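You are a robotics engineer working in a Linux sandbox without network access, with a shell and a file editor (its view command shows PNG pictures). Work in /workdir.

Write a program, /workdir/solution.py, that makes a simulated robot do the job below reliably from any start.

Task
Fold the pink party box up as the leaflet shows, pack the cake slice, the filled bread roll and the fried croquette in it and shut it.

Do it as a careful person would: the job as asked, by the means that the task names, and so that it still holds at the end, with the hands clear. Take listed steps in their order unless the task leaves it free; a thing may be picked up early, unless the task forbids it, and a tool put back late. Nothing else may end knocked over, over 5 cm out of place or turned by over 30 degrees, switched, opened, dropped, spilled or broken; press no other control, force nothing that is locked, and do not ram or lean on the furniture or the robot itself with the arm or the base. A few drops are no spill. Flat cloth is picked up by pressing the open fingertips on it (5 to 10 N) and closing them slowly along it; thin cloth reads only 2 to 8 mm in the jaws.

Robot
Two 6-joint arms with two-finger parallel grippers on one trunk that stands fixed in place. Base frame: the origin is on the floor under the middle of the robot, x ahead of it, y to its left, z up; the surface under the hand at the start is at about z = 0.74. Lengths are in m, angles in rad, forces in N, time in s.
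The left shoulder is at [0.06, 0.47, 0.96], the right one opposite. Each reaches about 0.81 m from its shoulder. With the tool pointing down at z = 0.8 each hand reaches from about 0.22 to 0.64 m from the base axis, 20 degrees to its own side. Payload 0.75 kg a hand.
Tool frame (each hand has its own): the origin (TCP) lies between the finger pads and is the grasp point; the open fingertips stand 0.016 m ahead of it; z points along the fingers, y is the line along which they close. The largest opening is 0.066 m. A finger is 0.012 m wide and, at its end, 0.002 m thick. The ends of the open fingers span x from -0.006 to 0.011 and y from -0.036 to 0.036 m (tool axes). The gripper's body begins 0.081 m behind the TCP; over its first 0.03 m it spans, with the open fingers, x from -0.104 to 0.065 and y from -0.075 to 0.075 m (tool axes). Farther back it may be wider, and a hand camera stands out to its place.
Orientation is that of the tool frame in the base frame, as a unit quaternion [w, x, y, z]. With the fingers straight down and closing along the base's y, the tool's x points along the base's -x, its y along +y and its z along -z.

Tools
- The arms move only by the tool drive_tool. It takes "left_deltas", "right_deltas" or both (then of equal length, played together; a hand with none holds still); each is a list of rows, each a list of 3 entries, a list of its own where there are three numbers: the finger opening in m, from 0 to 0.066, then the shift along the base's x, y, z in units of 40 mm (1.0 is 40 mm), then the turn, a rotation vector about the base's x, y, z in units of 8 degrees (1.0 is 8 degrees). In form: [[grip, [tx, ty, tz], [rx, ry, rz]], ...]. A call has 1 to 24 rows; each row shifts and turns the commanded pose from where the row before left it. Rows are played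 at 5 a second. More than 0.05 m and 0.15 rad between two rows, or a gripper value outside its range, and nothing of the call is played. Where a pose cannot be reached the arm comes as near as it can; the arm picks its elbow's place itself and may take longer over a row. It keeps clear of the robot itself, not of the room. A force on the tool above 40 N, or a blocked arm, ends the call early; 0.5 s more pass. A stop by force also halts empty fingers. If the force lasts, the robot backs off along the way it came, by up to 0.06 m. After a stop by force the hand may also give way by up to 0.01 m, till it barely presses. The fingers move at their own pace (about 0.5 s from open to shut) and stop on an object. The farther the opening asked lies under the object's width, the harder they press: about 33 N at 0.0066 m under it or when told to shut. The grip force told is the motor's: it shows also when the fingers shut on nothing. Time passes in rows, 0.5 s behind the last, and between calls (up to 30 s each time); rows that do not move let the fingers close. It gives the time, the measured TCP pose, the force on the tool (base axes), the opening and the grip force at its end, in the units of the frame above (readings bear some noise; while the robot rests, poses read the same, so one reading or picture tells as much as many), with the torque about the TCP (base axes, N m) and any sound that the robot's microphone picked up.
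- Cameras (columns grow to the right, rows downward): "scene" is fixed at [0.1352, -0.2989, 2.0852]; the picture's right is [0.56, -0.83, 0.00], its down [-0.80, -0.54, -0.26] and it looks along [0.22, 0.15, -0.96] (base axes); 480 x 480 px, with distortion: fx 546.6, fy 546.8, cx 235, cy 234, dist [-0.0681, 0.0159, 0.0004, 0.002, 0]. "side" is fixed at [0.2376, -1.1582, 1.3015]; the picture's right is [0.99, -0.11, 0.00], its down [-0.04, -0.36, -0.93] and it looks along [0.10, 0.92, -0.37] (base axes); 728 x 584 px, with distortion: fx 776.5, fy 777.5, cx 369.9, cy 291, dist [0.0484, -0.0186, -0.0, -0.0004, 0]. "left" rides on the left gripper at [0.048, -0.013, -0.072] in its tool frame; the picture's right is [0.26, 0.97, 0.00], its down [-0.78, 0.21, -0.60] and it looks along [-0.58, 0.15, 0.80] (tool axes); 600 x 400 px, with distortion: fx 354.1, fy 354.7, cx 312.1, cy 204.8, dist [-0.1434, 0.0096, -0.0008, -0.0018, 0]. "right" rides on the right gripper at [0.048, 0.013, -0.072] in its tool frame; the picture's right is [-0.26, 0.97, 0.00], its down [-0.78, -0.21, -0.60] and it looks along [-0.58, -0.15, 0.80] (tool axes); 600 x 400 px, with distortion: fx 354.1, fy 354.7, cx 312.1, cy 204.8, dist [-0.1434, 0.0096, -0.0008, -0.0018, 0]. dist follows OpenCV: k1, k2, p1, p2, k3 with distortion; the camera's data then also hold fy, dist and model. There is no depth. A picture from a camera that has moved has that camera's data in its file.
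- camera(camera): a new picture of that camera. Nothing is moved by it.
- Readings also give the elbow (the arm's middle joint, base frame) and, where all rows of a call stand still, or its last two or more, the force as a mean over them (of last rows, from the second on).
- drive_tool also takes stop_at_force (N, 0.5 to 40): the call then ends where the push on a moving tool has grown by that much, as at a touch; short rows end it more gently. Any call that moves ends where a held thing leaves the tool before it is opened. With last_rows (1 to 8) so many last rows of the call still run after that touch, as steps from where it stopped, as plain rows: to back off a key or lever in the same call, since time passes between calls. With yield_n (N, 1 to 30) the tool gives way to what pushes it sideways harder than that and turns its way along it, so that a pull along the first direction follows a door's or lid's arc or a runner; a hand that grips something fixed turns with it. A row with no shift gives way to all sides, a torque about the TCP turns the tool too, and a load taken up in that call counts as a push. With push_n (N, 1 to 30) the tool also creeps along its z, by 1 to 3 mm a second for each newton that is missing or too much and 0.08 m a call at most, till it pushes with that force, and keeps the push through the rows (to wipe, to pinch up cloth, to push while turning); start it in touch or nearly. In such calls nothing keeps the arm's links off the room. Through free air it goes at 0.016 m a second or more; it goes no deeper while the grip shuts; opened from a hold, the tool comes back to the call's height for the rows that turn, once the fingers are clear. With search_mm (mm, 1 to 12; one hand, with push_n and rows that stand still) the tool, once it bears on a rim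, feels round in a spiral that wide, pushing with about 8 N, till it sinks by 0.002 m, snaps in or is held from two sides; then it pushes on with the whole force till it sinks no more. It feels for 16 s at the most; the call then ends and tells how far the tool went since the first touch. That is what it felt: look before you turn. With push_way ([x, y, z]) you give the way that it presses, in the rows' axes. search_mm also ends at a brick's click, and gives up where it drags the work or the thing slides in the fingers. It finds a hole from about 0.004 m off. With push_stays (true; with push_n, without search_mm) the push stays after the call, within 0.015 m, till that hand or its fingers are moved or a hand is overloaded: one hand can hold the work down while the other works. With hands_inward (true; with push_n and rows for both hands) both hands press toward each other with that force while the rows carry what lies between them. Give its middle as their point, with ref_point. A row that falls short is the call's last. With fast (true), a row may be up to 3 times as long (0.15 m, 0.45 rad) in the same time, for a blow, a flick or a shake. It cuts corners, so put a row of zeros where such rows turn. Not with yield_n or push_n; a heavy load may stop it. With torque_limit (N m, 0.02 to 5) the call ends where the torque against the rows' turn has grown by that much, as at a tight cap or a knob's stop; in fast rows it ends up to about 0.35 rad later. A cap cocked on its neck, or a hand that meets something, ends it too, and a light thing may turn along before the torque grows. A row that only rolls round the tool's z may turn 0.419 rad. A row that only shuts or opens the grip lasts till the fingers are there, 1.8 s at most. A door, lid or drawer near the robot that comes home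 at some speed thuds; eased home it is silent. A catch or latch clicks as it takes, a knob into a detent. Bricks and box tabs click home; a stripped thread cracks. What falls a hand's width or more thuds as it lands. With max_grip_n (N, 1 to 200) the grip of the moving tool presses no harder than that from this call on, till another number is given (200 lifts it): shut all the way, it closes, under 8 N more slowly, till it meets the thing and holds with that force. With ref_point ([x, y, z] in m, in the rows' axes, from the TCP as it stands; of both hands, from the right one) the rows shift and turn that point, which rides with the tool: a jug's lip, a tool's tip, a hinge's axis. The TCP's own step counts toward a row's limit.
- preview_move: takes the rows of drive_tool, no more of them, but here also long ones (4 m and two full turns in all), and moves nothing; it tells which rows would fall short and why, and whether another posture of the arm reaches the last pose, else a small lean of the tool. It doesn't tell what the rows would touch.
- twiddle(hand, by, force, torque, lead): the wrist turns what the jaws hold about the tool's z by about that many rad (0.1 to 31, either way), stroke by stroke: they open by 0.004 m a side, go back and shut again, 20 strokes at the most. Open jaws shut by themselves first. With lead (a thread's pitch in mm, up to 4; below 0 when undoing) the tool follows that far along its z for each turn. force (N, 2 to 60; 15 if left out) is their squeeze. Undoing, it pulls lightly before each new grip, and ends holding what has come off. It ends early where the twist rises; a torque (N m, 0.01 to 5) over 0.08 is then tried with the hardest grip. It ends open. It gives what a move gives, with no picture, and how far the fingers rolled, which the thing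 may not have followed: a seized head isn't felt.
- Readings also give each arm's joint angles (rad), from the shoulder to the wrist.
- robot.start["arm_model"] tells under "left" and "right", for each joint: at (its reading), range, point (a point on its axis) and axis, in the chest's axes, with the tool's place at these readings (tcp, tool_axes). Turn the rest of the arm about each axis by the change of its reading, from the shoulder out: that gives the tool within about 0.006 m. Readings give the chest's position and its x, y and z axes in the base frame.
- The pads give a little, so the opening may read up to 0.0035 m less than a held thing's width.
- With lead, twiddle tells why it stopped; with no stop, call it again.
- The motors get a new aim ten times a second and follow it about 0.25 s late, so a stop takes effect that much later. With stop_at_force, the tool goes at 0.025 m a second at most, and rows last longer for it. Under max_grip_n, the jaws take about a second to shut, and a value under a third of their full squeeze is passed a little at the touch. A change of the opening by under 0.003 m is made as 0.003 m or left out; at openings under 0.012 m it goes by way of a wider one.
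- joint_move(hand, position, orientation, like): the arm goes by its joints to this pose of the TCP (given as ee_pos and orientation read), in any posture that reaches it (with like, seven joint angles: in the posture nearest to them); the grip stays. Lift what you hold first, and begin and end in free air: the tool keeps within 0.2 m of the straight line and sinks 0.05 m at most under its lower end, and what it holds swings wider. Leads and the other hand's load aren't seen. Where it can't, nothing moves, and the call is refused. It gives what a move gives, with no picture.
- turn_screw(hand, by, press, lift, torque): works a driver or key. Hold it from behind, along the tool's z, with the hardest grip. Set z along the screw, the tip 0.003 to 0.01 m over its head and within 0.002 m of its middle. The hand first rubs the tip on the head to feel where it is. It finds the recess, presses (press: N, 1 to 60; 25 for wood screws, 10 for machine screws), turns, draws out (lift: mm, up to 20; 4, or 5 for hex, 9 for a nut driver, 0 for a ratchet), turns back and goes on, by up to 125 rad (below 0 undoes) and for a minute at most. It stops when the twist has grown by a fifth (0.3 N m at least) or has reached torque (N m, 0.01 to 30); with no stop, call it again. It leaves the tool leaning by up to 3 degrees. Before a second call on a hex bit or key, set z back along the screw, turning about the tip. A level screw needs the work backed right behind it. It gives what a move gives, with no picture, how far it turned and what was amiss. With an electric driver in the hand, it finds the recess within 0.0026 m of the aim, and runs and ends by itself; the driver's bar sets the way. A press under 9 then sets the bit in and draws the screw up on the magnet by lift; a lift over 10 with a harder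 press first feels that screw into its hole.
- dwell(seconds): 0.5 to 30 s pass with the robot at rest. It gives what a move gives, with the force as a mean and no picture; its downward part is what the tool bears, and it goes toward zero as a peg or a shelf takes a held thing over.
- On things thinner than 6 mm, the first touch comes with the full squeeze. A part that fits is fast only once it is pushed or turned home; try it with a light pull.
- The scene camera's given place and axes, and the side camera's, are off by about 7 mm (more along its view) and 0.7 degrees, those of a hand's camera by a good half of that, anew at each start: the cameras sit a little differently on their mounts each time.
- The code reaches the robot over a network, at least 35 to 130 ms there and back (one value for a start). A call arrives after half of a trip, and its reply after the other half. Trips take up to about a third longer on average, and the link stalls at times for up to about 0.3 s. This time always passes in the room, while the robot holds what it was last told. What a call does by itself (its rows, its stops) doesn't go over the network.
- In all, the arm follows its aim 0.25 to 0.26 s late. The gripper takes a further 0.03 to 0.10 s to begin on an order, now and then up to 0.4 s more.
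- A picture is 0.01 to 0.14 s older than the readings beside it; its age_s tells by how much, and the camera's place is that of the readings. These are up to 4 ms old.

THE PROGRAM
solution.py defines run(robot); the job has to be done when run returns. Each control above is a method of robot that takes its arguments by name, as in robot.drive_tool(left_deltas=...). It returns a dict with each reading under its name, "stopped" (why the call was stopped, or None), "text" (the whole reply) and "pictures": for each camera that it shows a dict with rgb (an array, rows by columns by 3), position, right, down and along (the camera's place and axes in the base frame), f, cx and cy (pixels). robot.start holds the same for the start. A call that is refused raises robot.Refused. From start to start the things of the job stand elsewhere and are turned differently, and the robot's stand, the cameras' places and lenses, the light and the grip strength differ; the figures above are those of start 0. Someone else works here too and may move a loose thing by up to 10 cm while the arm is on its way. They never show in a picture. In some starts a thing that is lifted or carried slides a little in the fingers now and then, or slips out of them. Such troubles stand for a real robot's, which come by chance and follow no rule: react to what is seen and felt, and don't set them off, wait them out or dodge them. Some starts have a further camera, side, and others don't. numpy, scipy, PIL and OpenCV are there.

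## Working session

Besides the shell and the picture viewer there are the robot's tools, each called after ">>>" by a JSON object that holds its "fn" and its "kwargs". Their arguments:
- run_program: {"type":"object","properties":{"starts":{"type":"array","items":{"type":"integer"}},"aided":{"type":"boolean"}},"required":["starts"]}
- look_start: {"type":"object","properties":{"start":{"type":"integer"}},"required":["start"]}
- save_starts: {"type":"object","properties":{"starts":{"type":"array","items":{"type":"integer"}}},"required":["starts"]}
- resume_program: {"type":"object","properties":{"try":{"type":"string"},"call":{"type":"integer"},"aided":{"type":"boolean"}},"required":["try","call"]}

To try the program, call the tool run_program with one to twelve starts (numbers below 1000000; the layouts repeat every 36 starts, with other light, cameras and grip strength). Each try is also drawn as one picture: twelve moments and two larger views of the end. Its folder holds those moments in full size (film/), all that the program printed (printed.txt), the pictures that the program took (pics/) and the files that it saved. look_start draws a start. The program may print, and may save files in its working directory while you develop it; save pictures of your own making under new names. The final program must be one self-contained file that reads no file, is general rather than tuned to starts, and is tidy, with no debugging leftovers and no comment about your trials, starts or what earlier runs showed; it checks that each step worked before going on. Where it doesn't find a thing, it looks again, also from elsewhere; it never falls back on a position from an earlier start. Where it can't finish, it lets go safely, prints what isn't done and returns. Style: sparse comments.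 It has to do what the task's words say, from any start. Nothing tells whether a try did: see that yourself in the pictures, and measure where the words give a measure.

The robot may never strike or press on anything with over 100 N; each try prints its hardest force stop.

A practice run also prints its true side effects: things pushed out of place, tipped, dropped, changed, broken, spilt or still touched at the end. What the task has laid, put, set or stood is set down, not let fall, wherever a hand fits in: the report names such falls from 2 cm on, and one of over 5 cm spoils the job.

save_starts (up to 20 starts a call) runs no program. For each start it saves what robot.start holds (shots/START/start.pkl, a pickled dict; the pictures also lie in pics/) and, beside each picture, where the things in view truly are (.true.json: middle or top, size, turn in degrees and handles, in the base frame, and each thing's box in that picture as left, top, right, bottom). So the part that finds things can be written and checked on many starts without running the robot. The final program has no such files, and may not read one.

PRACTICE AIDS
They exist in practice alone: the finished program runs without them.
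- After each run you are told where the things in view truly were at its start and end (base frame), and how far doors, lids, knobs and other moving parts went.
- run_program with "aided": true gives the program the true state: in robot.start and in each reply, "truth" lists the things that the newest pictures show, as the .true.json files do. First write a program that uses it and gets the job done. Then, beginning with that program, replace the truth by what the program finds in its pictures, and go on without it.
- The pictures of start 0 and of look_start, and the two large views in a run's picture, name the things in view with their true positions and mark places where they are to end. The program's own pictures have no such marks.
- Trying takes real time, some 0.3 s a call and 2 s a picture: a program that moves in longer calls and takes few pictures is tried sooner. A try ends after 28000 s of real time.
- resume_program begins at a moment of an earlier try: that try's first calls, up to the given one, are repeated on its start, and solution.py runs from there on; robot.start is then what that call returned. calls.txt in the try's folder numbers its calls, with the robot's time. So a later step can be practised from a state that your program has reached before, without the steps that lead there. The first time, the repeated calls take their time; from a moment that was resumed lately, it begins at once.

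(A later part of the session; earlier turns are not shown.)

View /workdir/v/a.png

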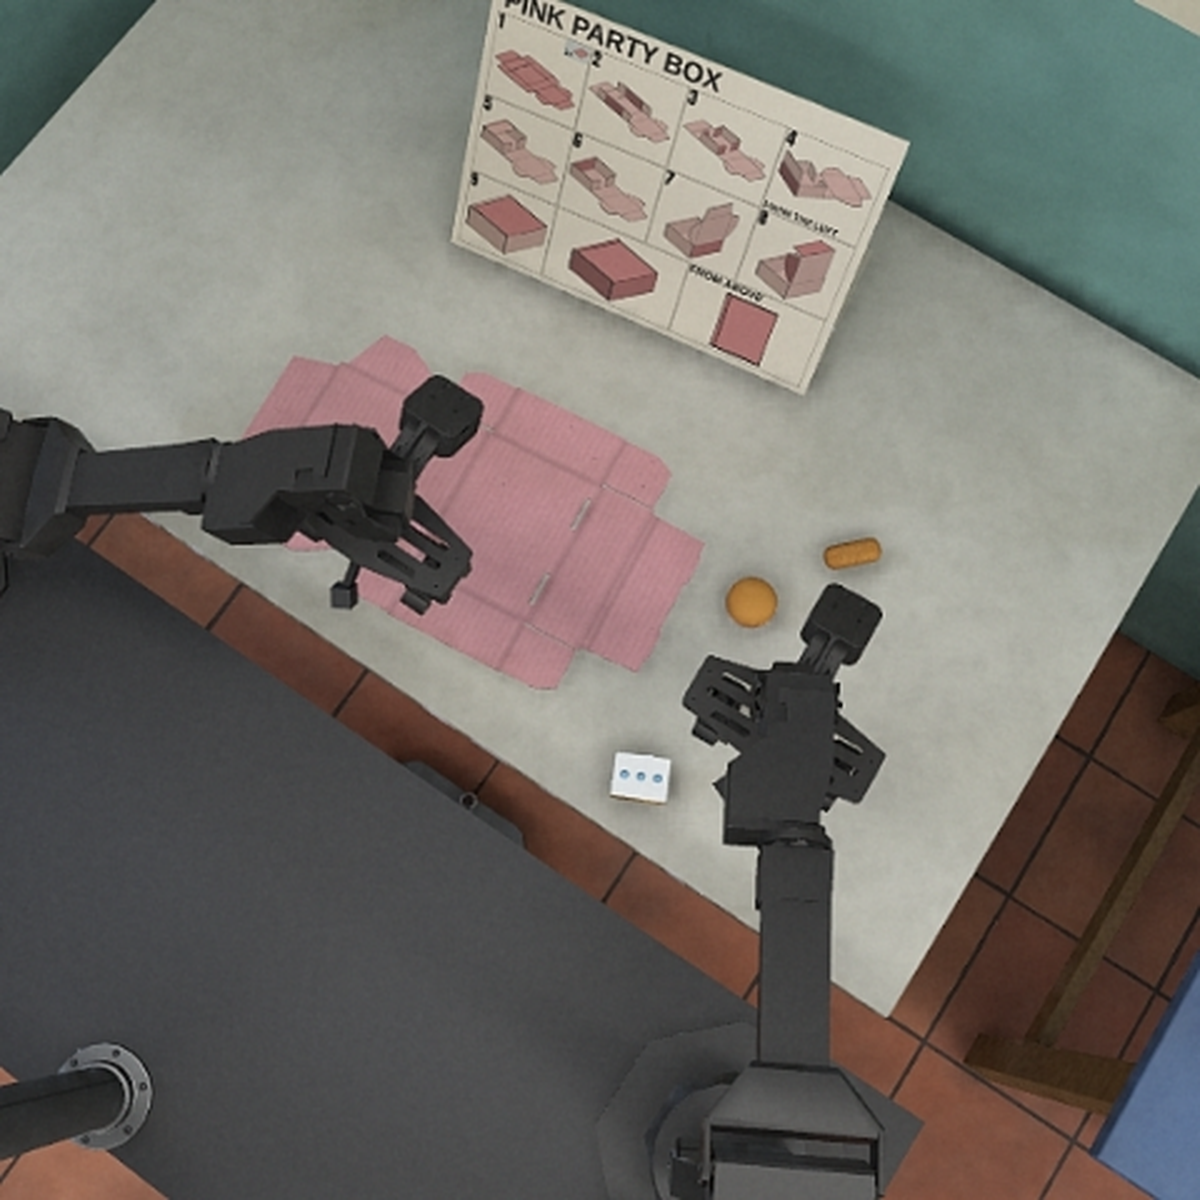

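View /workdir/v/b.png

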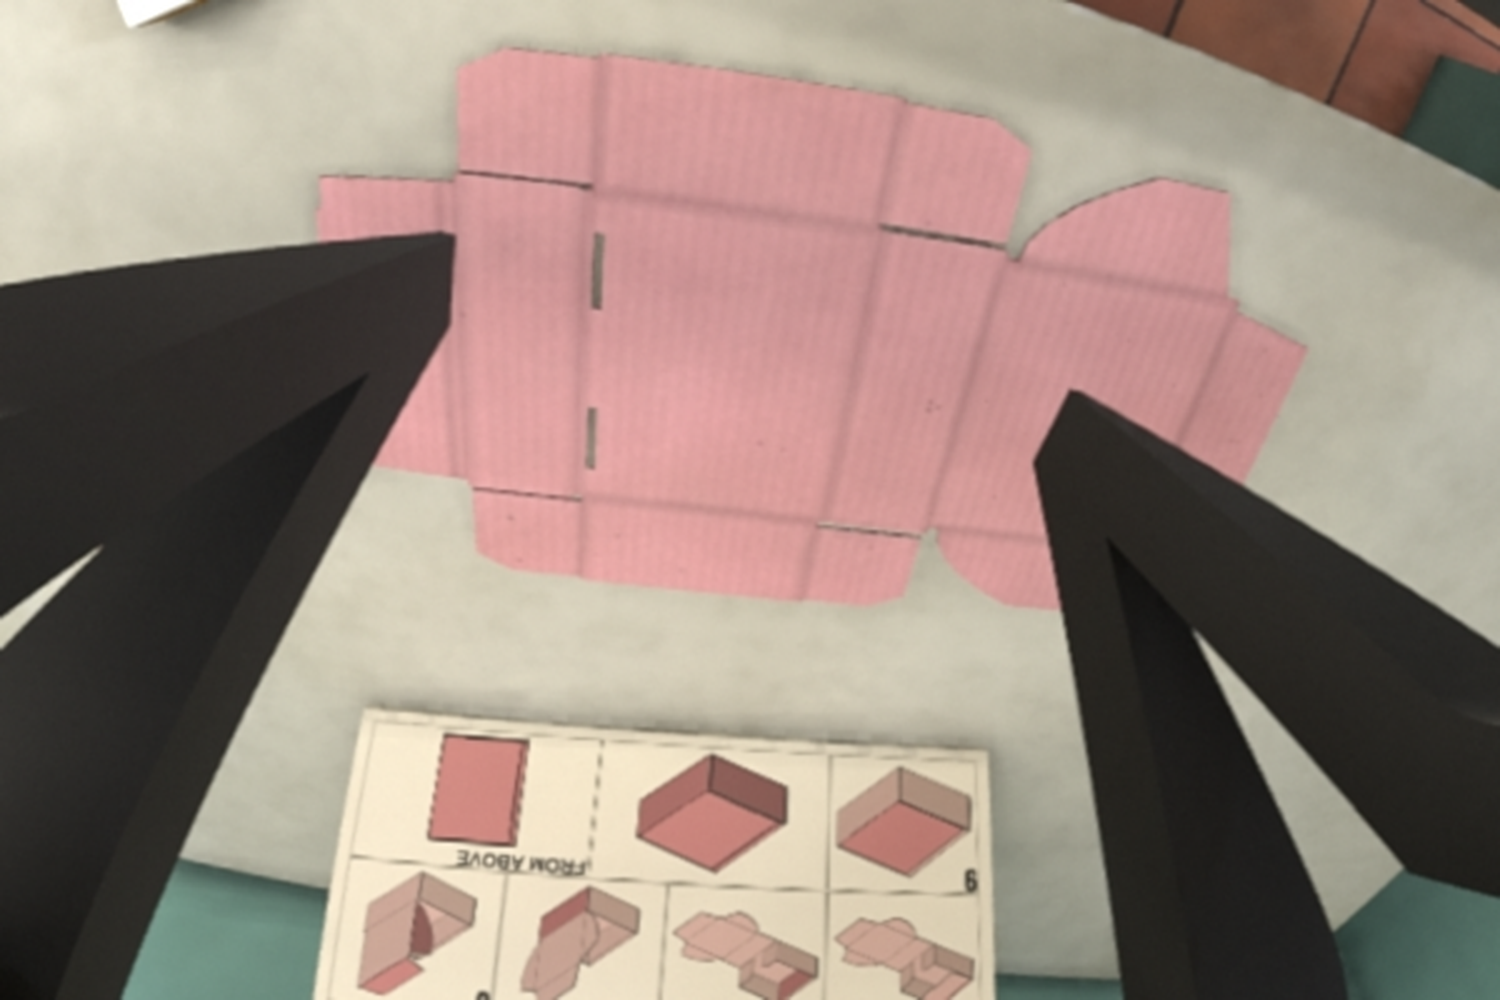

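View /workdir/v/c.png

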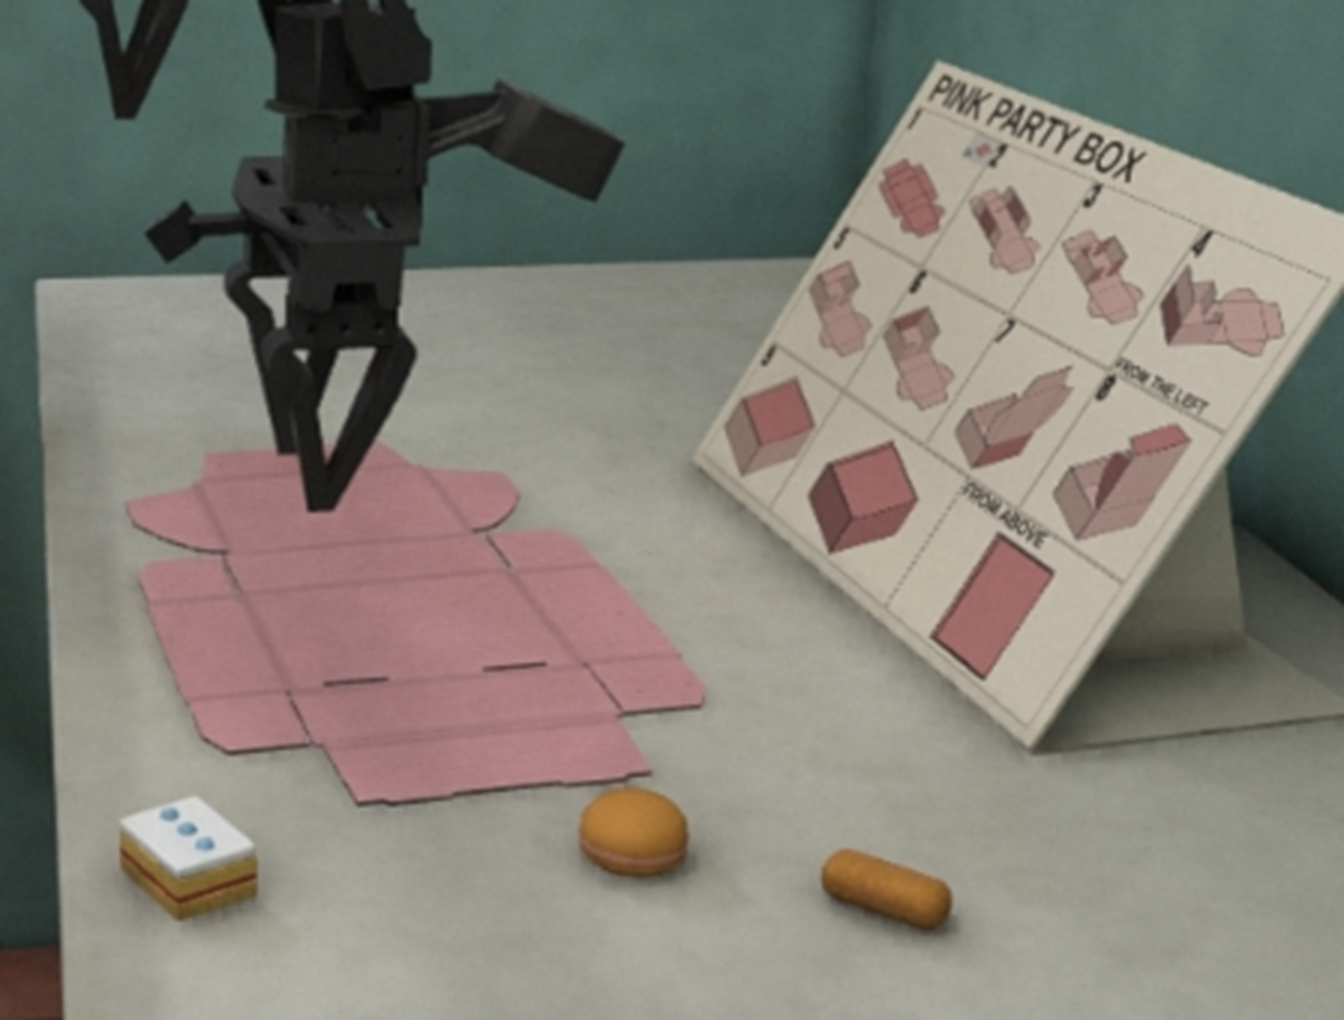

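View /workdir/v/m0.png

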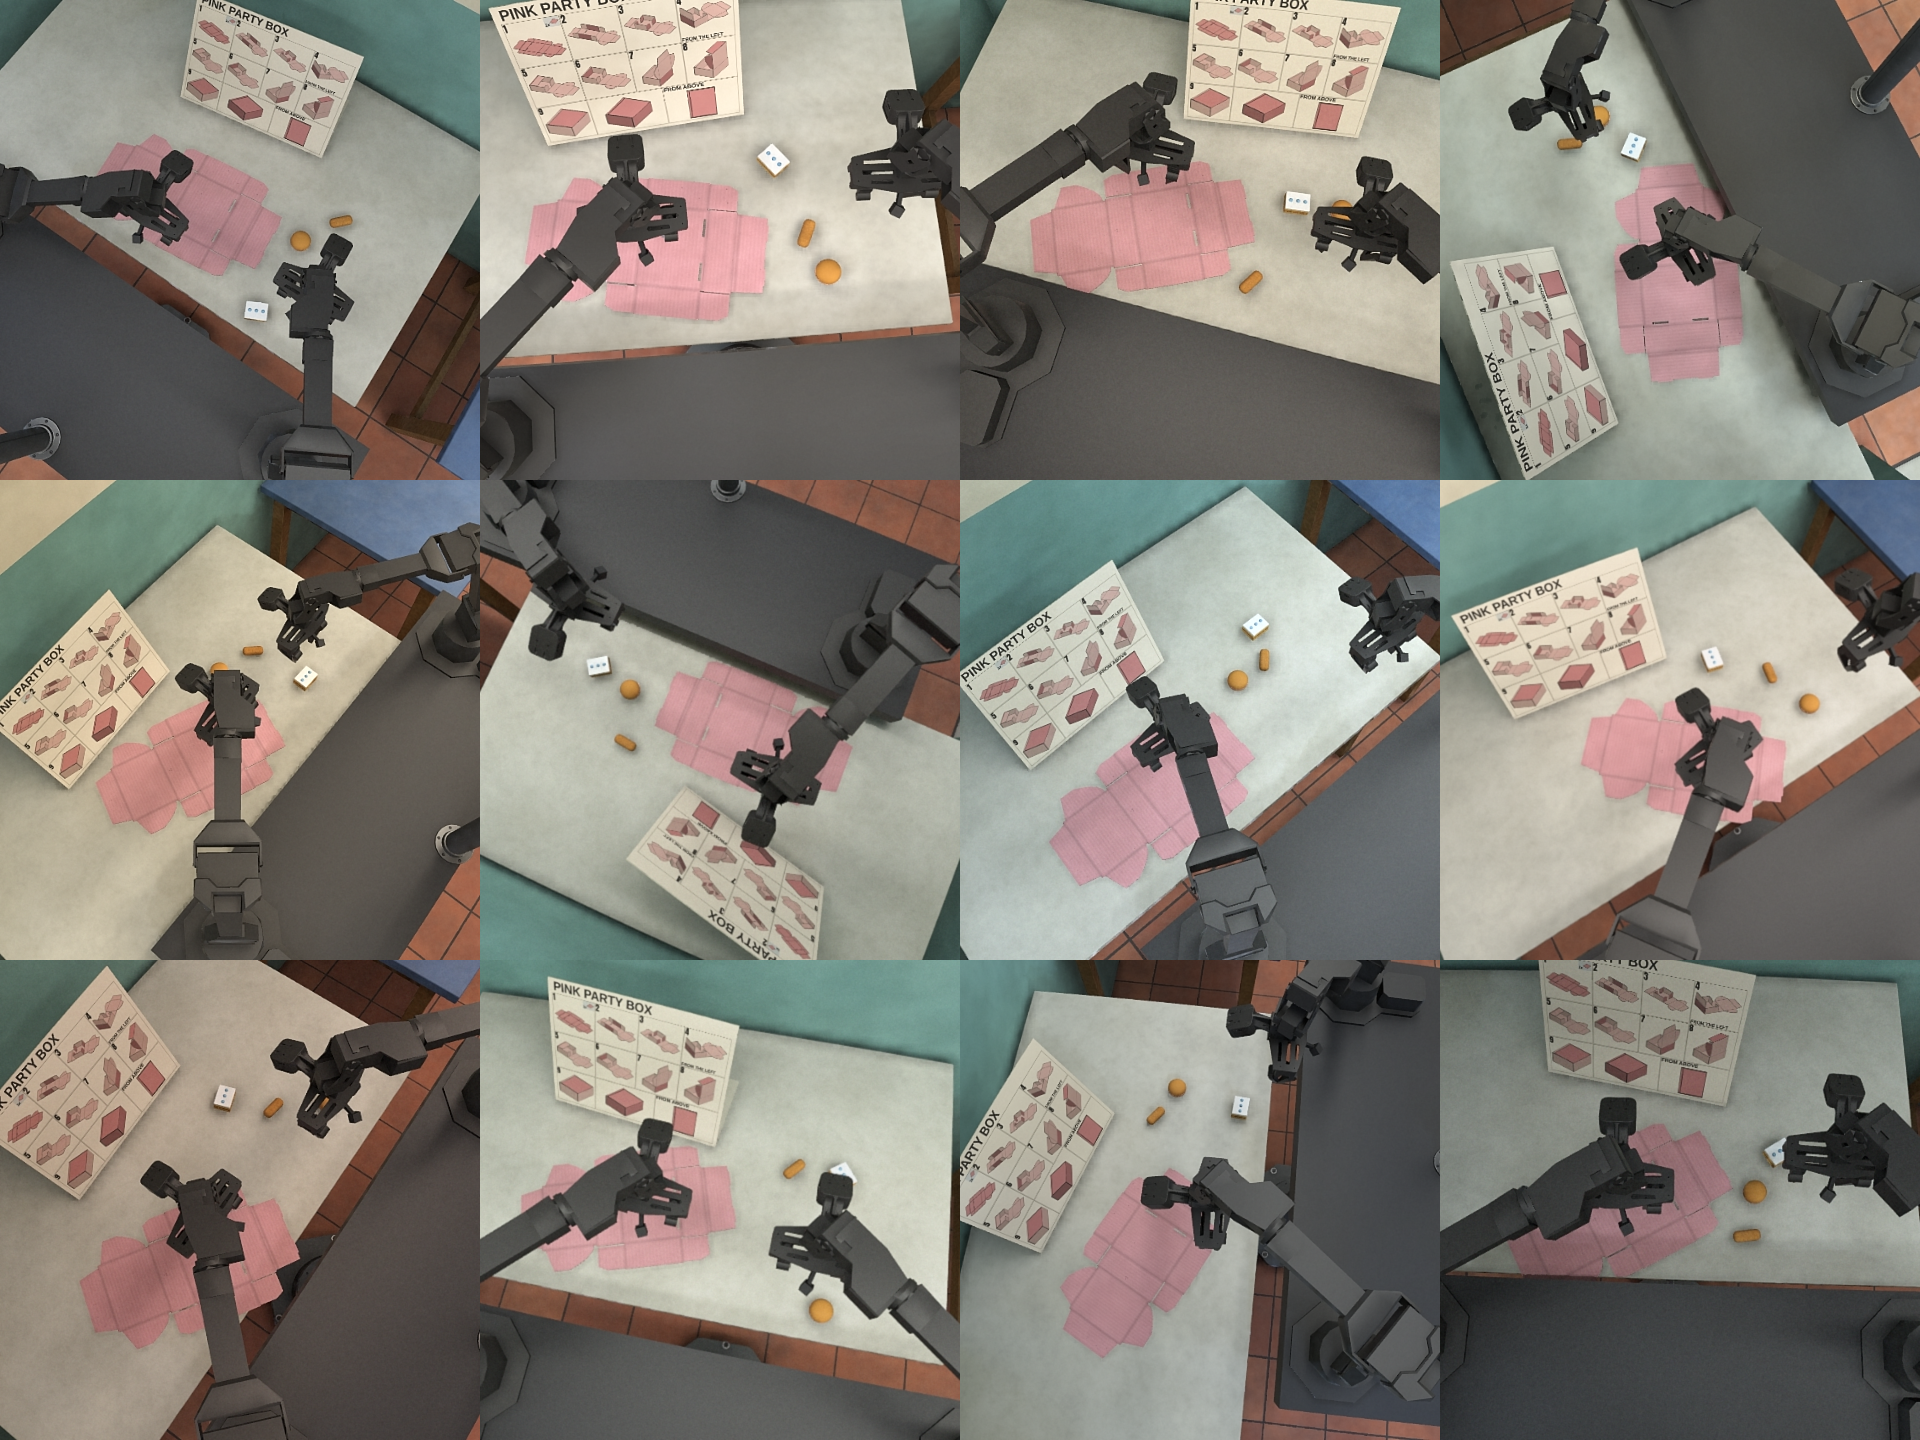

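View /workdir/v/m1.png

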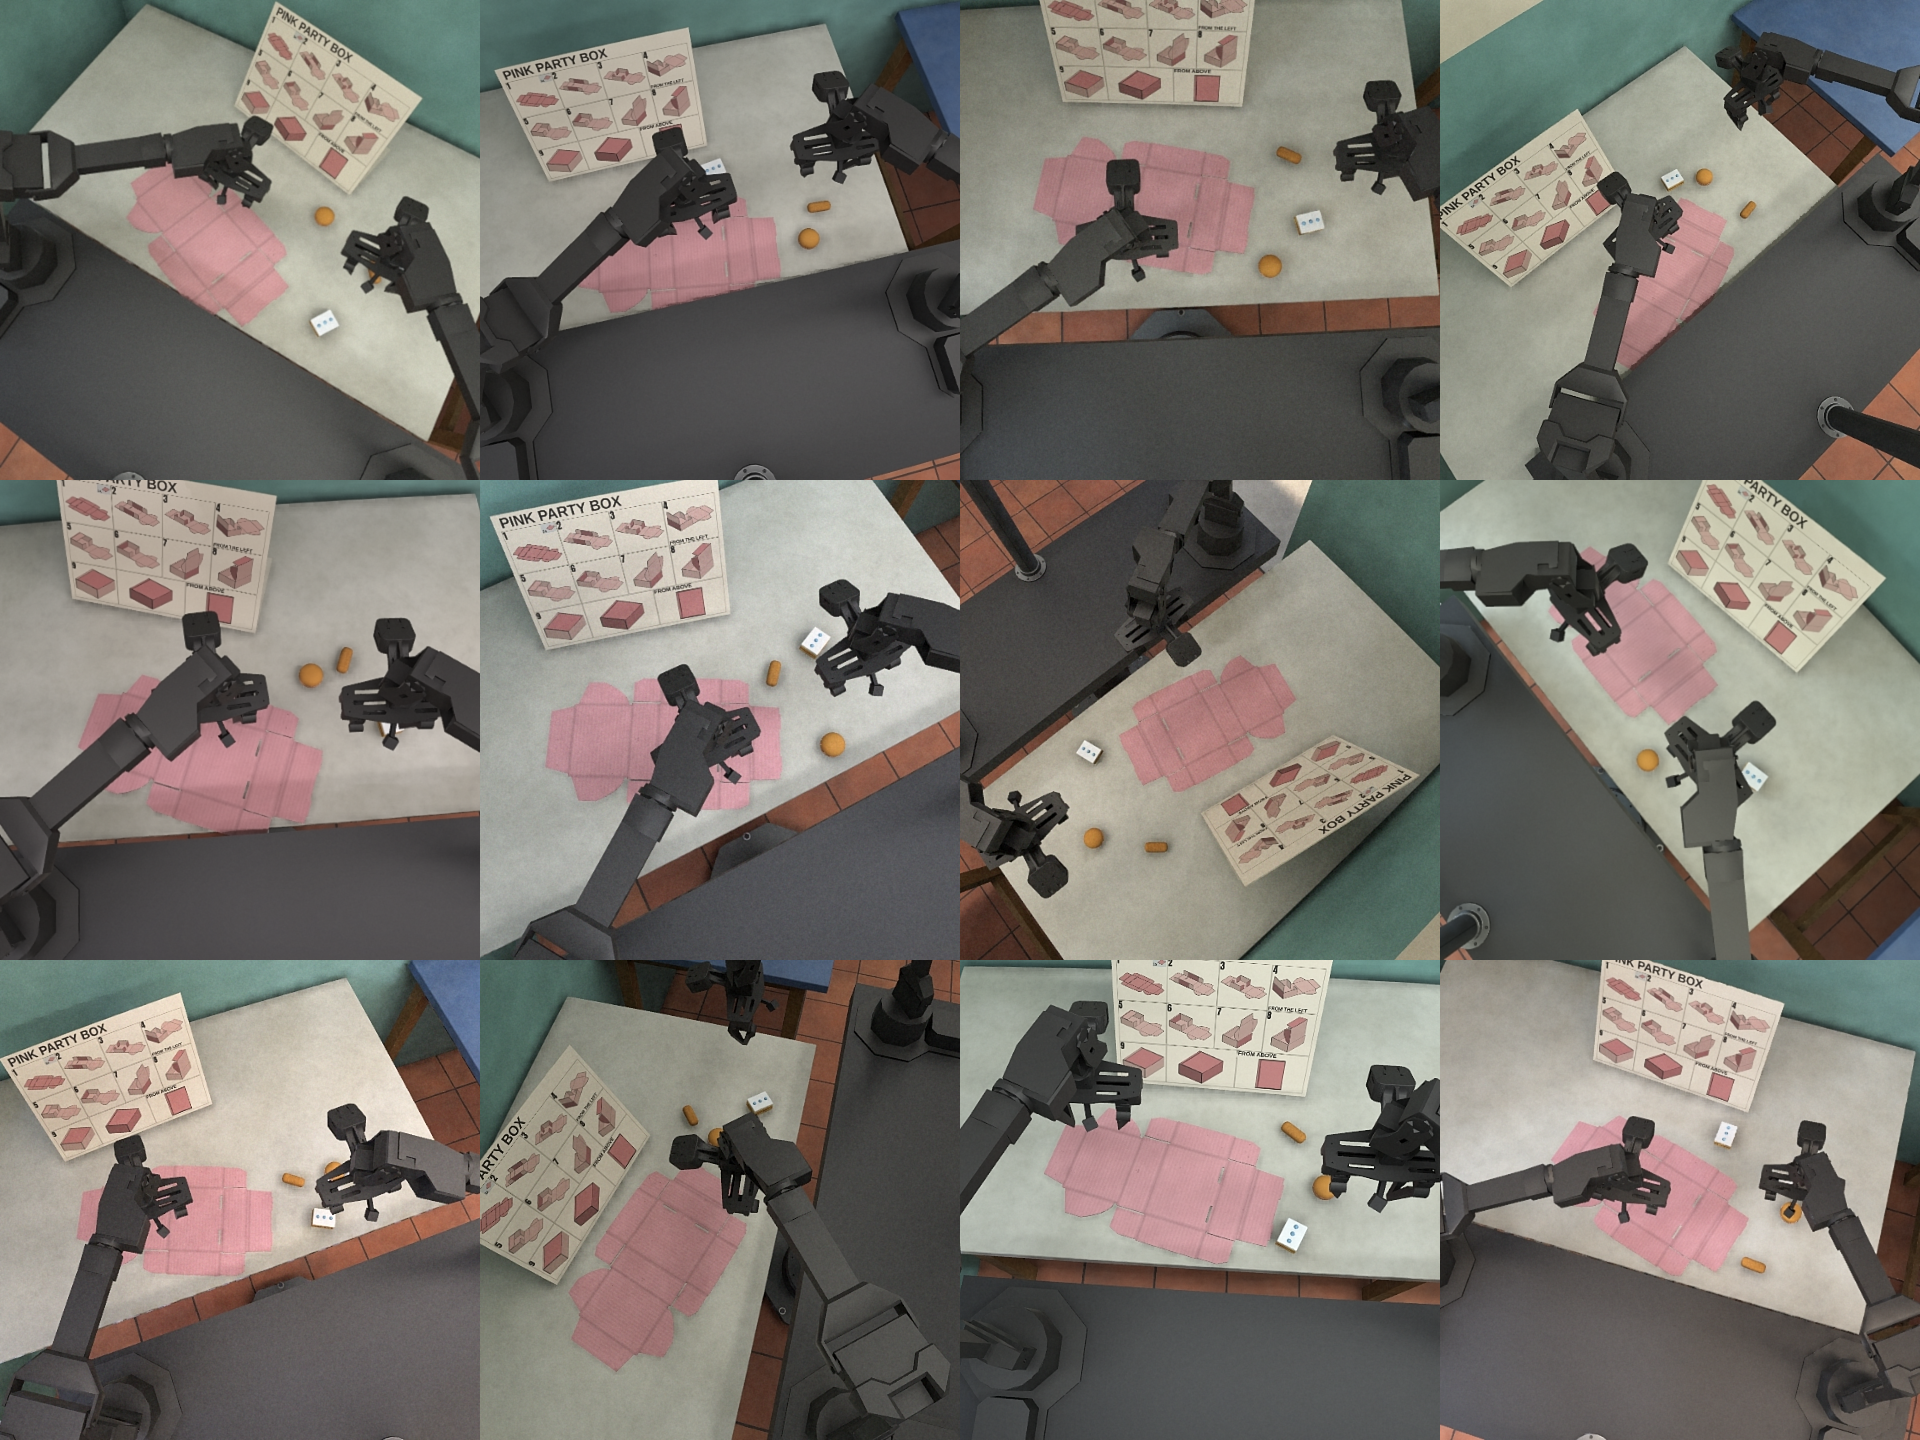

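View /workdir/v/m2.png

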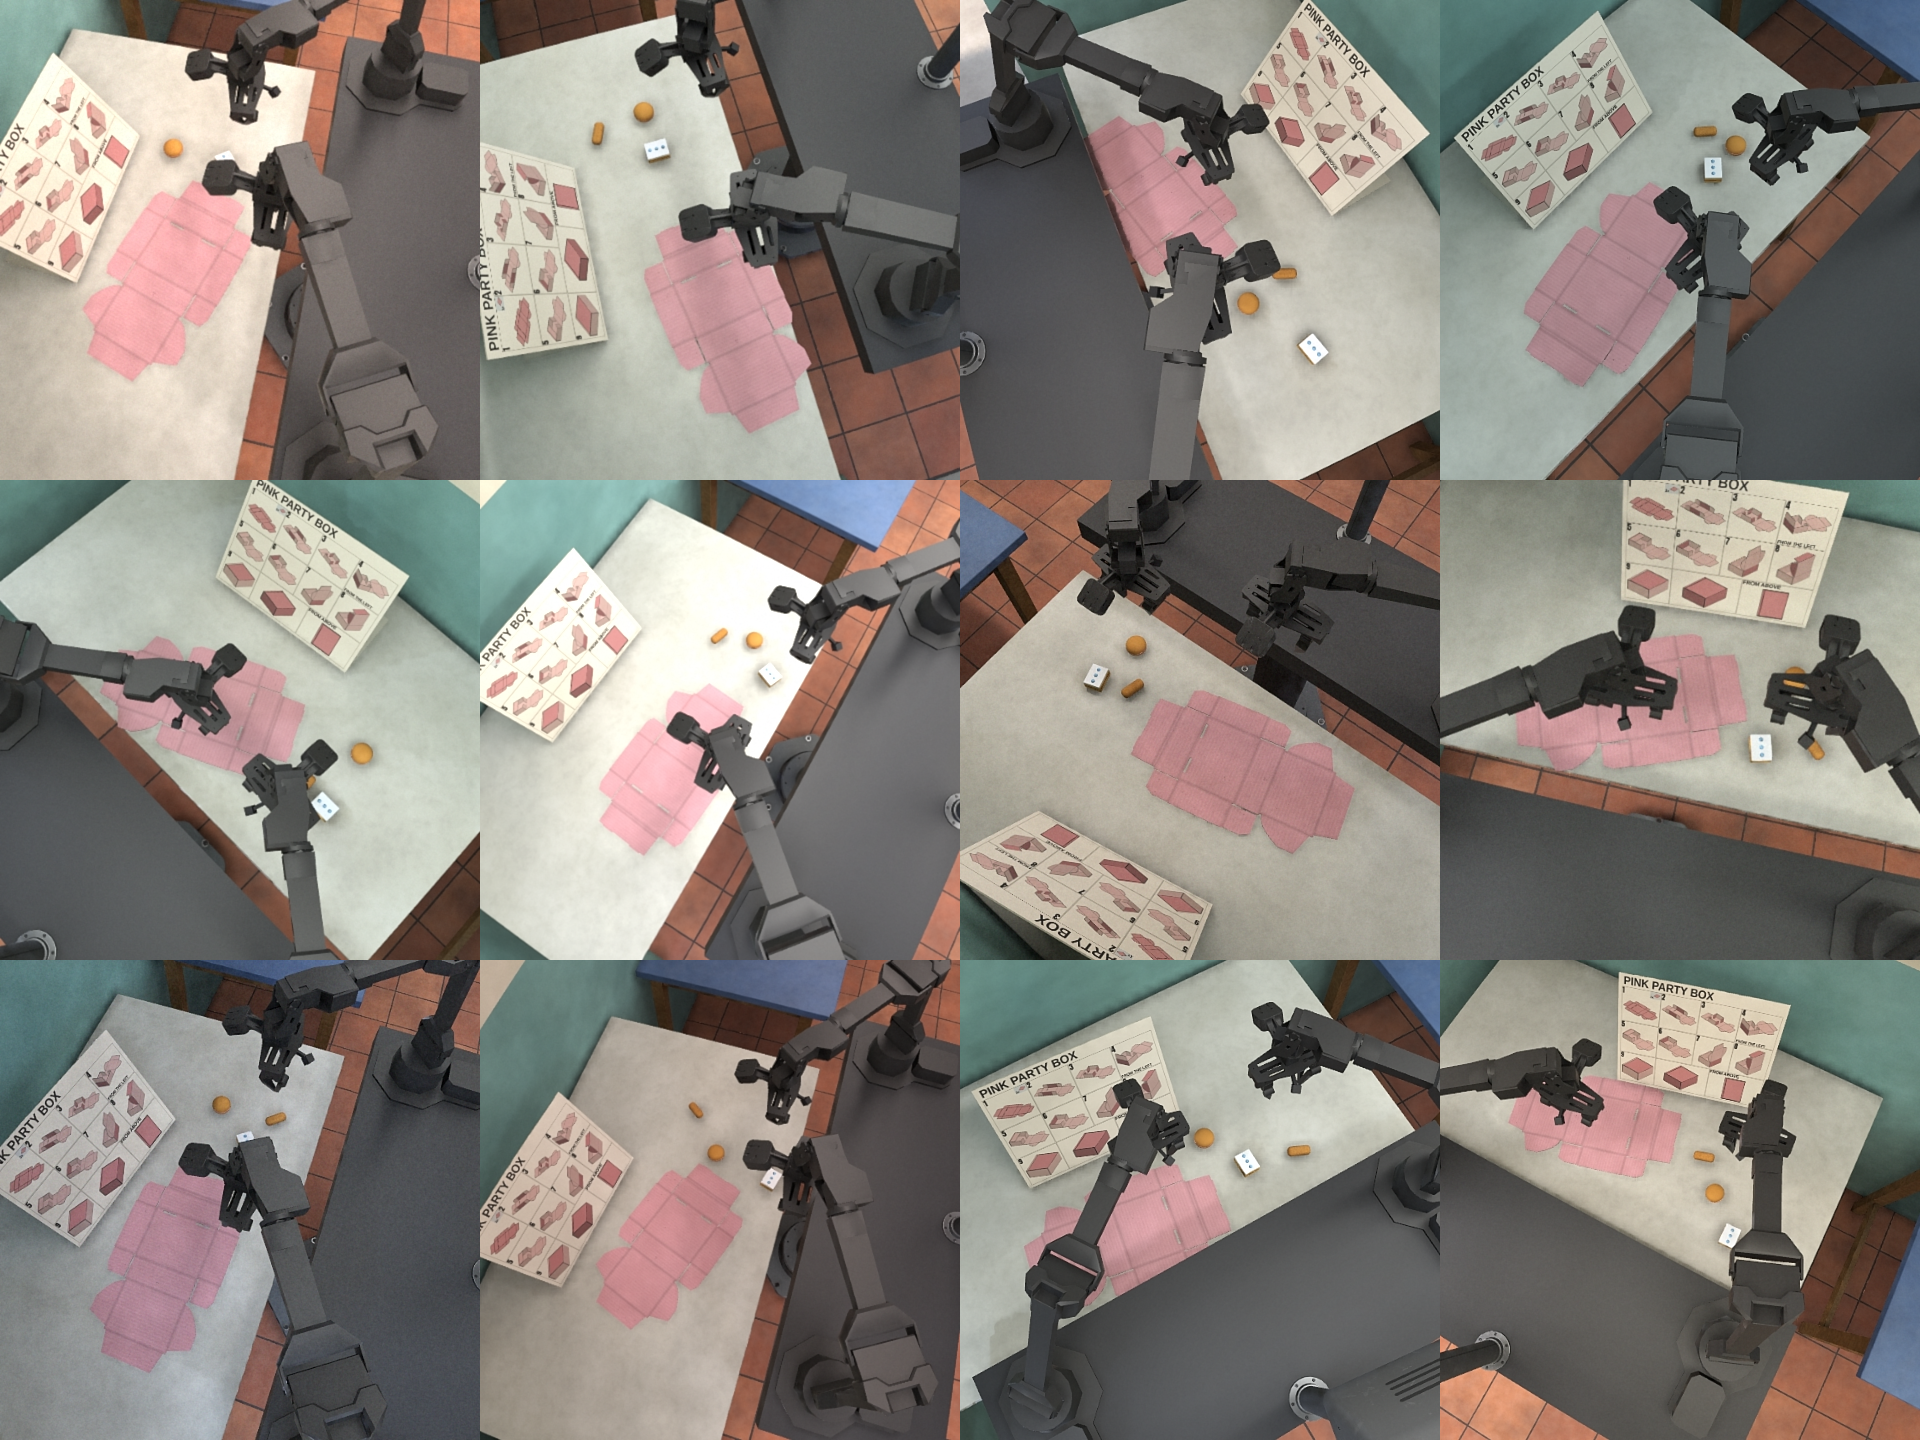

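```bash
cd /workdir; python3 - <<'E'
import json
for s in [5,34]:
    for c in ['scene','left','right','side']:
        for t in json.load(open(f'shots/{s}/pics/000_{c}.true.json'))['things']:
            if 'leaflet' in t['name']: print(s,c,t)
import numpy as np
# box frame geometry from all starts
from collections import defaultdict
G=defaultdict(list)
for s in range(36):
    T={}
    for c in ['scene','left','right','side']:
        for t in json.load(open(f'shots/{s}/pics/000_{c}.true.json'))['things']: T[t['name']]=t
    b=T['pink party box']
    l=np.array(T['pink party box left side']['pivot'][:2]) if 'pink party box left side' in T else None
    if 'pink party box inner wall' in T and 'pink party box lid' in T:
        v=np.array(T['pink party box lid']['centre'][:2])-np.array(T['pink party box inner wall']['centre'][:2]); yaw=np.arctan2(v[1],v[0])-np.pi/2
    else: continue
    R=np.array([[np.cos(yaw),np.sin(yaw)],[-np.sin(yaw),np.cos(yaw)]])
    for n,t in T.items():
        if n.startswith('pink'):
            for k in ['centre','pivot','top']:
                if k in t: G[n,k].append(R@(np.array(t[k][:2])-b['centre'][:2]))
            for h in t.get('handles',[]): G[n,'handle'].append(R@(np.array(h[:2])-b['centre'][:2]))
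for k,v in sorted(G.items()): print(k,len(v),np.round(np.mean(v,0)*1000,1),np.round(np.std(v,0)*1000,1))
E
cat > solution.py <<'E'
import numpy as np, time
from scipy.spatial.transform import Rotation as Rot
def run(robot):
    print([a for a in dir(robot) if not a.startswith('_')])
    s=robot.start
    def R(q): return Rot.from_quat([q[1],q[2],q[3],q[0]])
    p=np.array(s['left_ee_pos']); 
    tgt=np.array([0.52,0.12,1.0])
    n=12
    rows=[[0.066,list((tgt-p)/n/0.04),[0,-25/8/n,0]]]*n
    r=robot.drive_tool(left_deltas=rows)
    print(r['text']); print(r.keys(), r['pictures'].keys())
    r=robot.camera(camera='left'); print(r['text']); print(r.keys())
    rows=[[0.066,[0.0,-0.14/6/0.04,0],[0,0,0]]]*6
    r=robot.drive_tool(left_deltas=rows)
    print(r['text'])
    r=robot.camera(camera='left'); 
    rows=[[0.066,[0.04/6/0.04,0.0,-0.09/6/0.04],[0,0,0]]]*6
    r=robot.drive_tool(left_deltas=rows)
    r=robot.camera(camera='left'); 
    rows=[[0.066,[0.0,0.14/6/0.04,0],[0,0,0]]]*6
    r=robot.drive_tool(left_deltas=rows)
    r=robot.camera(camera='left'); 
    r=robot.preview_move(left_deltas=rows); print(r)
    r=robot.dwell(seconds=0.5); print(r)
E
```

```text
5 scene {'name': 'party box leaflet', 'centre': [0.66, 0.38, 0.873], 'size': [0.42, 0.193, 0.265], 'yaw': -103.0, 'tilt': 0, 'foot_top_z': [0.74, 1.005], 'box': [145, 306, 344, 485]}
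5 left {'name': 'party box leaflet', 'centre': [0.66, 0.38, 0.873], 'size': [0.42, 0.193, 0.265], 'yaw': -103.0, 'tilt': 0, 'foot_top_z': [0.74, 1.005], 'box': [30, 99, 449, 445]}
5 right {'name': 'party box leaflet', 'centre': [0.66, 0.38, 0.873], 'size': [0.42, 0.193, 0.265], 'yaw': -103.0, 'tilt': 0, 'foot_top_z': [0.74, 1.005], 'box': [548, 246, 611, 311]}
5 side {'name': 'party box leaflet', 'centre': [0.66, 0.38, 0.873], 'size': [0.42, 0.193, 0.265], 'yaw': -103.0, 'tilt': 0, 'foot_top_z': [0.74, 1.005], 'box': [-4, 21, 377, 394]}
34 scene {'name': 'party box leaflet', 'centre': [0.618, 0.112, 0.873], 'size': [0.42, 0.193, 0.265], 'yaw': -94.0, 'tilt': 0, 'foot_top_z': [0.74, 1.005], 'box': [11, 56, 220, 228]}
34 left {'name': 'party box leaflet', 'centre': [0.618, 0.112, 0.873], 'size': [0.42, 0.193, 0.265], 'yaw': -94.0, 'tilt': 0, 'foot_top_z': [0.74, 1.005], 'box': [35, 153, 463, 444]}
34 right {'name': 'party box leaflet', 'centre': [0.618, 0.112, 0.873], 'size': [0.42, 0.193, 0.265], 'yaw': -94.0, 'tilt': 0, 'foot_top_z': [0.74, 1.005], 'box': [470, 73, 639, 322]}
34 side {'name': 'party box leaflet', 'centre': [0.618, 0.112, 0.873], 'size': [0.42, 0.193, 0.265], 'yaw': -94.0, 'tilt': 0, 'foot_top_z': [0.74, 1.005], 'box': [615, 111, 743, 426]}
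('pink party box', 'centre') 23 [0. 0.] [0. 0.]
('pink party box back wall', 'centre') 23 [ 0.  95.9] [0.4 0.4]
('pink party box back wall', 'pivot') 23 [ 0.1 66.7] [0.4 0.5]
('pink party box front wall', 'centre') 22 [ -0.1 -95.6] [0.4 0.4]
('pink party box front wall', 'pivot') 22 [  0.  -66.6] [0.4 0.3]
('pink party box inner wall', 'centre') 23 [-1.0e-01 -1.6e+02] [0.3 0.4]
('pink party box inner wall', 'handle') 23 [  -0.2 -180.8] [0.3 0.4]
('pink party box inner wall', 'pivot') 23 [  -0.  -131.5] [0.3 0.3]
('pink party box inside', 'top') 23 [-0.1  1.8] [0.4 0.5]
('pink party box left back ear', 'centre') 23 [-110.5   92.8] [0.4 0.4]
('pink party box left back ear', 'handle') 23 [-99.1 115.4] [0.4 0.4]
('pink party box left back ear', 'pivot') 23 [-111.3   63.4] [0.3 0.5]
('pink party box left front ear', 'centre') 20 [-110.6  -92.5] [0.4 0.4]
('pink party box left front ear', 'handle') 20 [ -99.2 -115.1] [0.5 0.4]
('pink party box left front ear', 'pivot') 20 [-111.3  -63. ] [0.4 0.5]
('pink party box left lid wing', 'centre') 16 [-98.3 189.5] [0.6 0.4]
('pink party box left lid wing', 'handle') 16 [-119.   204.2] [0.3 0.5]
('pink party box left lid wing', 'pivot') 16 [-77.  186.5] [0.5 0.6]
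('pink party box left side', 'centre') 23 [-110.6    0. ] [0.4 0.4]
('pink party box left side', 'pivot') 23 [-81.5   0.2] [0.4 0.4]
('pink party box lid', 'centre') 23 [-1.000e-01  1.864e+02] [0.3 0.4]
('pink party box lid', 'pivot') 23 [1.000e-01 1.246e+02] [0.5 0.5]
('pink party box lid flap', 'centre') 1 [  0.7 271.9] [0. 0.]
('pink party box lid flap', 'handle') 1 [  0.6 289.3] [0. 0.]
('pink party box lid flap', 'pivot') 1 [  0.6 247.1] [0. 0.]
('pink party box right back ear', 'centre') 14 [110.5  92.6] [0.3 0.5]
('pink party box right back ear', 'handle') 14 [106.3 115.2] [0.4 0.4]
('pink party box right back ear', 'pivot') 14 [111.1  63.2] [0.4 0.4]
('pink party box right front ear', 'centre') 16 [110.4 -92.7] [0.3 0.5]
('pink party box right front ear', 'handle') 16 [ 106.2 -115.1] [0.4 0.5]
('pink party box right front ear', 'pivot') 16 [111.1 -63.1] [0.4 0.4]
('pink party box right lid wing', 'centre') 3 [ 98.8 188.9] [0.7 0.3]
('pink party box right lid wing', 'handle') 3 [119.5 203.4] [0.5 0.4]
('pink party box right lid wing', 'pivot') 3 [ 77.3 186. ] [0.2 0.6]
('pink party box right side', 'centre') 23 [1.106e+02 1.000e-01] [0.4 0.4]
('pink party box right side', 'pivot') 23 [81.4 -0. ] [0.4 0.5]
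('pink party box wall top', 'centre') 23 [-1.000e-01 -1.282e+02] [0.4 0.4]
('pink party box wall top', 'pivot') 23 [  -0.  -124.5] [0.3 0.5]
```

>>> {"fn": "run_program", "kwargs": {"starts": [0], "aided": true}}

```text
start 0: the program ran to its end; ended at 9 s after 10 calls; force stops 0; side effects: none; picture: runs/003_start0/film.png
truly, at the start (base frame, m): pink party box middle [0.442, 0.023, 0.741], turned 6.0 degrees; cake slice middle [0.299, -0.232, 0.754], turned -64.0 degrees; pink party box inside top [0.442, 0.025, 0.743], turned 6.0 degrees; filled bread roll middle [0.508, -0.228, 0.754], turned -114.0 degrees; fried croquette middle [0.609, -0.286, 0.75], turned 136.0 degrees; pink party box left side middle [0.332, 0.012, 0.741], turned to -0.0 degrees (shut 90.0, open 0.0); pink party box inner wall middle [0.459, -0.136, 0.741], turned to -0.0 degrees (shut 90.0, open 0.0); pink party box left front ear middle [0.342, -0.08, 0.741], turned to -0.0 degrees (shut 90.0, open 0.0); pink party box left back ear middle [0.322, 0.104, 0.741], turned to 0.0 degrees (shut 90.0, open 0.0); pink party box wall top middle [0.455, -0.104, 0.741], turned to -0.0 degrees (shut 90.0, open 0.0); pink party box front wall middle [0.452, -0.072, 0.741], turned to -0.0 degrees (shut 90.0, open 0.0); pink party box back wall middle [0.432, 0.119, 0.741], turned to -0.0 degrees (shut 90.0, open 0.0); pink party box left lid wing middle [0.324, 0.201, 0.741], turned to 0.0 degrees (shut 90.0, open 0.0); pink party box lid middle [0.422, 0.209, 0.741], turned to -0.0 degrees (shut 90.0, open 0.0); pink party box right side middle [0.552, 0.035, 0.741], turned to -0.0 degrees (shut 90.0, open 0.0); pink party box right front ear middle [0.562, -0.057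, 0.741], turned to -0.0 degrees (shut 90.0, open 0.0)
truly, at the end (base frame, m): pink party box middle [0.442, 0.023, 0.741], turned 6.0 degrees; cake slice middle [0.299, -0.232, 0.754], turned -64.0 degrees; pink party box inside top [0.442, 0.025, 0.743], turned 6.0 degrees; filled bread roll middle [0.508, -0.228, 0.754], turned -114.0 degrees; fried croquette middle [0.609, -0.286, 0.75], turned 136.0 degrees; pink party box right lid wing middle [0.519, 0.222, 0.741], turned to 0.0 degrees (shut 90.0, open 0.0); pink party box right back ear middle [0.542, 0.127, 0.741], turned to 0.0 degrees (shut 90.0, open 0.0); pink party box lid middle [0.422, 0.209, 0.741], turned to -0.0 degrees (shut 90.0, open 0.0); pink party box back wall middle [0.432, 0.119, 0.741], turned to -0.0 degrees (shut 90.0, open 0.0); pink party box right side middle [0.552, 0.035, 0.741], turned to -0.0 degrees (shut 90.0, open 0.0); pink party box lid flap middle [0.413, 0.294, 0.741], turned to -0.0 degrees (shut 90.0, open 0.0); party box leaflet middle [0.798, 0.068, 0.873], turned -82.0 degrees; pink party box left lid wing middle [0.324, 0.201, 0.741], turned to 0.0 degrees (shut 90.0, open 0.0); pink party box left back ear middle [0.322, 0.104, 0.741], turned to 0.0 degrees (shut 90.0, open 0.0); pink party box right front ear middle [0.562, -0.057, 0.741], turned to -0.0 degrees (shut 90.0, open 0.0); pink party box front wall middle [0.452, -0.072, 0.741], turned to -0.0 degrees (shut 90.0, open 0.0)
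truly, parts that move: pink party box left side turns from 90 (shut) to 0 (open) degrees: -0 at the start, -0 to -0 on the way, -0 at the end; pink party box inner wall turns from 90 (shut) to 0 (open) degrees: -0 at the start, -0 to -0 on the way, -0 at the end; pink party box left front ear turns from 90 (shut) to 0 (open) degrees: -0 at the start, -0 to -0 on the way, -0 at the end; pink party box left back ear turns from 90 (shut) to 0 (open) degrees: 0 at the start, 0 to 0 on the way, 0 at the end; pink party box wall top turns from 90 (shut) to 0 (open) degrees: -0 at the start, -0 to -0 on the way, -0 at the end; pink party box front wall turns from 90 (shut) to 0 (open) degrees: -0 at the start, -0 to -0 on the way, -0 at the end; pink party box back wall turns from 90 (shut) to 0 (open) degrees: -0 at the start, -0 to -0 on the way, -0 at the end; pink party box left lid wing turns from 90 (shut) to 0 (open) degrees: 0 at the start, 0 to 0 on the way, 0 at the end
[0.051, 0.051, 0.028], 'yaw': -114.0, 'tilt': 0, 'foot_top_z': [0.74, 0.768]}, {'name': 'fried croquette', 'centre': [0.609, -0.286, 0.75], 'size': [0.058, 0.024, 0.021], 'yaw': 136.0, 'tilt': 0, 'foot_top_z': [0.74, 0.761]}, {'name': 'pink party box right lid wing', 'centre': [0.519, 0.222, 0.741], 'handles': [[0.539, 0.239, 0.741]], 'moves': 'turns', 'axis': [0.11, -0.99, 0.0], 'pivot': [0.499, 0.217, 0.741], 'now': 0.0, 'shut_open': [90.0, 0.0]}, {'name': 'pink party box right back ear', 'centre': [0.542, 0.127, 0.741], 'handles': [[0.535, 0.149, 0.741]], 'moves': 'turns', 'axis': [0.99, 0.11, 0.0], 'pivot': [0.546, 0.098, 0.741], 'now': 0.0, 'shut_open': [90.0, 0.0]}, {'name': 'pink party box lid', 'centre': [0.422, 0.209, 0.741], 'moves': 'turns', 'axis': [0.99, 0.11, 0.0], 'pivot': [0.429, 0.147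, 0.741], 'now': -0.0, 'shut_open': [90.0, 0.0]}, {'name': 'pink party box back wall', 'centre': [0.432, 0.119, 0.741], 'moves': 'turns', 'axis': [0.99, 0.11, 0.0], 'pivot': [0.435, 0.09, 0.741], 'now': -0.0, 'shut_open': [90.0, 0.0]}, {'name': 'pink party box right side', 'centre': [0.552, 0.035, 0.741], 'moves': 'turns', 'axis': [0.11, -0.99, 0.0], 'pivot': [0.523, 0.032, 0.741], 'now': -0.0, 'shut_open': [90.0, 0.0]}, {'name': 'pink party box lid flap', 'centre': [0.413, 0.294, 0.741], 'handles': [[0.411, 0.311, 0.741]], 'moves': 'turns', 'axis': [0.99, 0.11, 0.0], 'pivot': [0.416, 0.27, 0.741], 'now': -0.0, 'shut_open': [90.0, 0.0]}, {'name': 'party box leaflet', 'centre': [0.798, 0.068, 0.873], 'size': [0.42, 0.193, 0.265], 'yaw': -82.0, 'tilt': 0, 'foot_top_z': [0.74, 1.005]}, {'name': 'pink party box left lid wing', 'centre': [0.324, 0.201, 0.741], 'handles': [[0.302, 0.214, 0.741]], 'moves': 'turns', 'axis': [-0.11, 0.99, 0.0], 'pivot': [0.346, 0.201, 0.741], 'now': 0.0, 'shut_open': [90.0, 0.0]}, {'name': 'pink party box left back ear', 'centre': [0.322, 0.104, 0.741], 'handles': [[0.331, 0.128, 0.741]], 'moves': 'turns', 'axis': [0.99, 0.11, 0.0], 'pivot': [0.325, 0.075, 0.741], 'now': 0.0, 'shut_open': [90.0, 0.0]}, {'name': 'pink party box right front ear', 'centre': [0.562, -0.057, 0.741], 'handles': [[0.56, -0.08, 0.741]], 'moves': 'turns', 'axis': [-0.99, -0.11, 0.0], 'pivot': [0.559, -0.028, 0.741], 'now': -0.0, 'shut_open': [90.0, 0.0]}, {'name': 'pink party box front wall', 'centre': [0.452, -0.072, 0.741], 'moves': 'turns', 'axis': [-0.99, -0.11, 0.0], 'pivot': [0.449, -0.043, 0.741], 'now': -0.0, 'shut_open': [90.0, 0.0]}], 'pictures': {}}
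```

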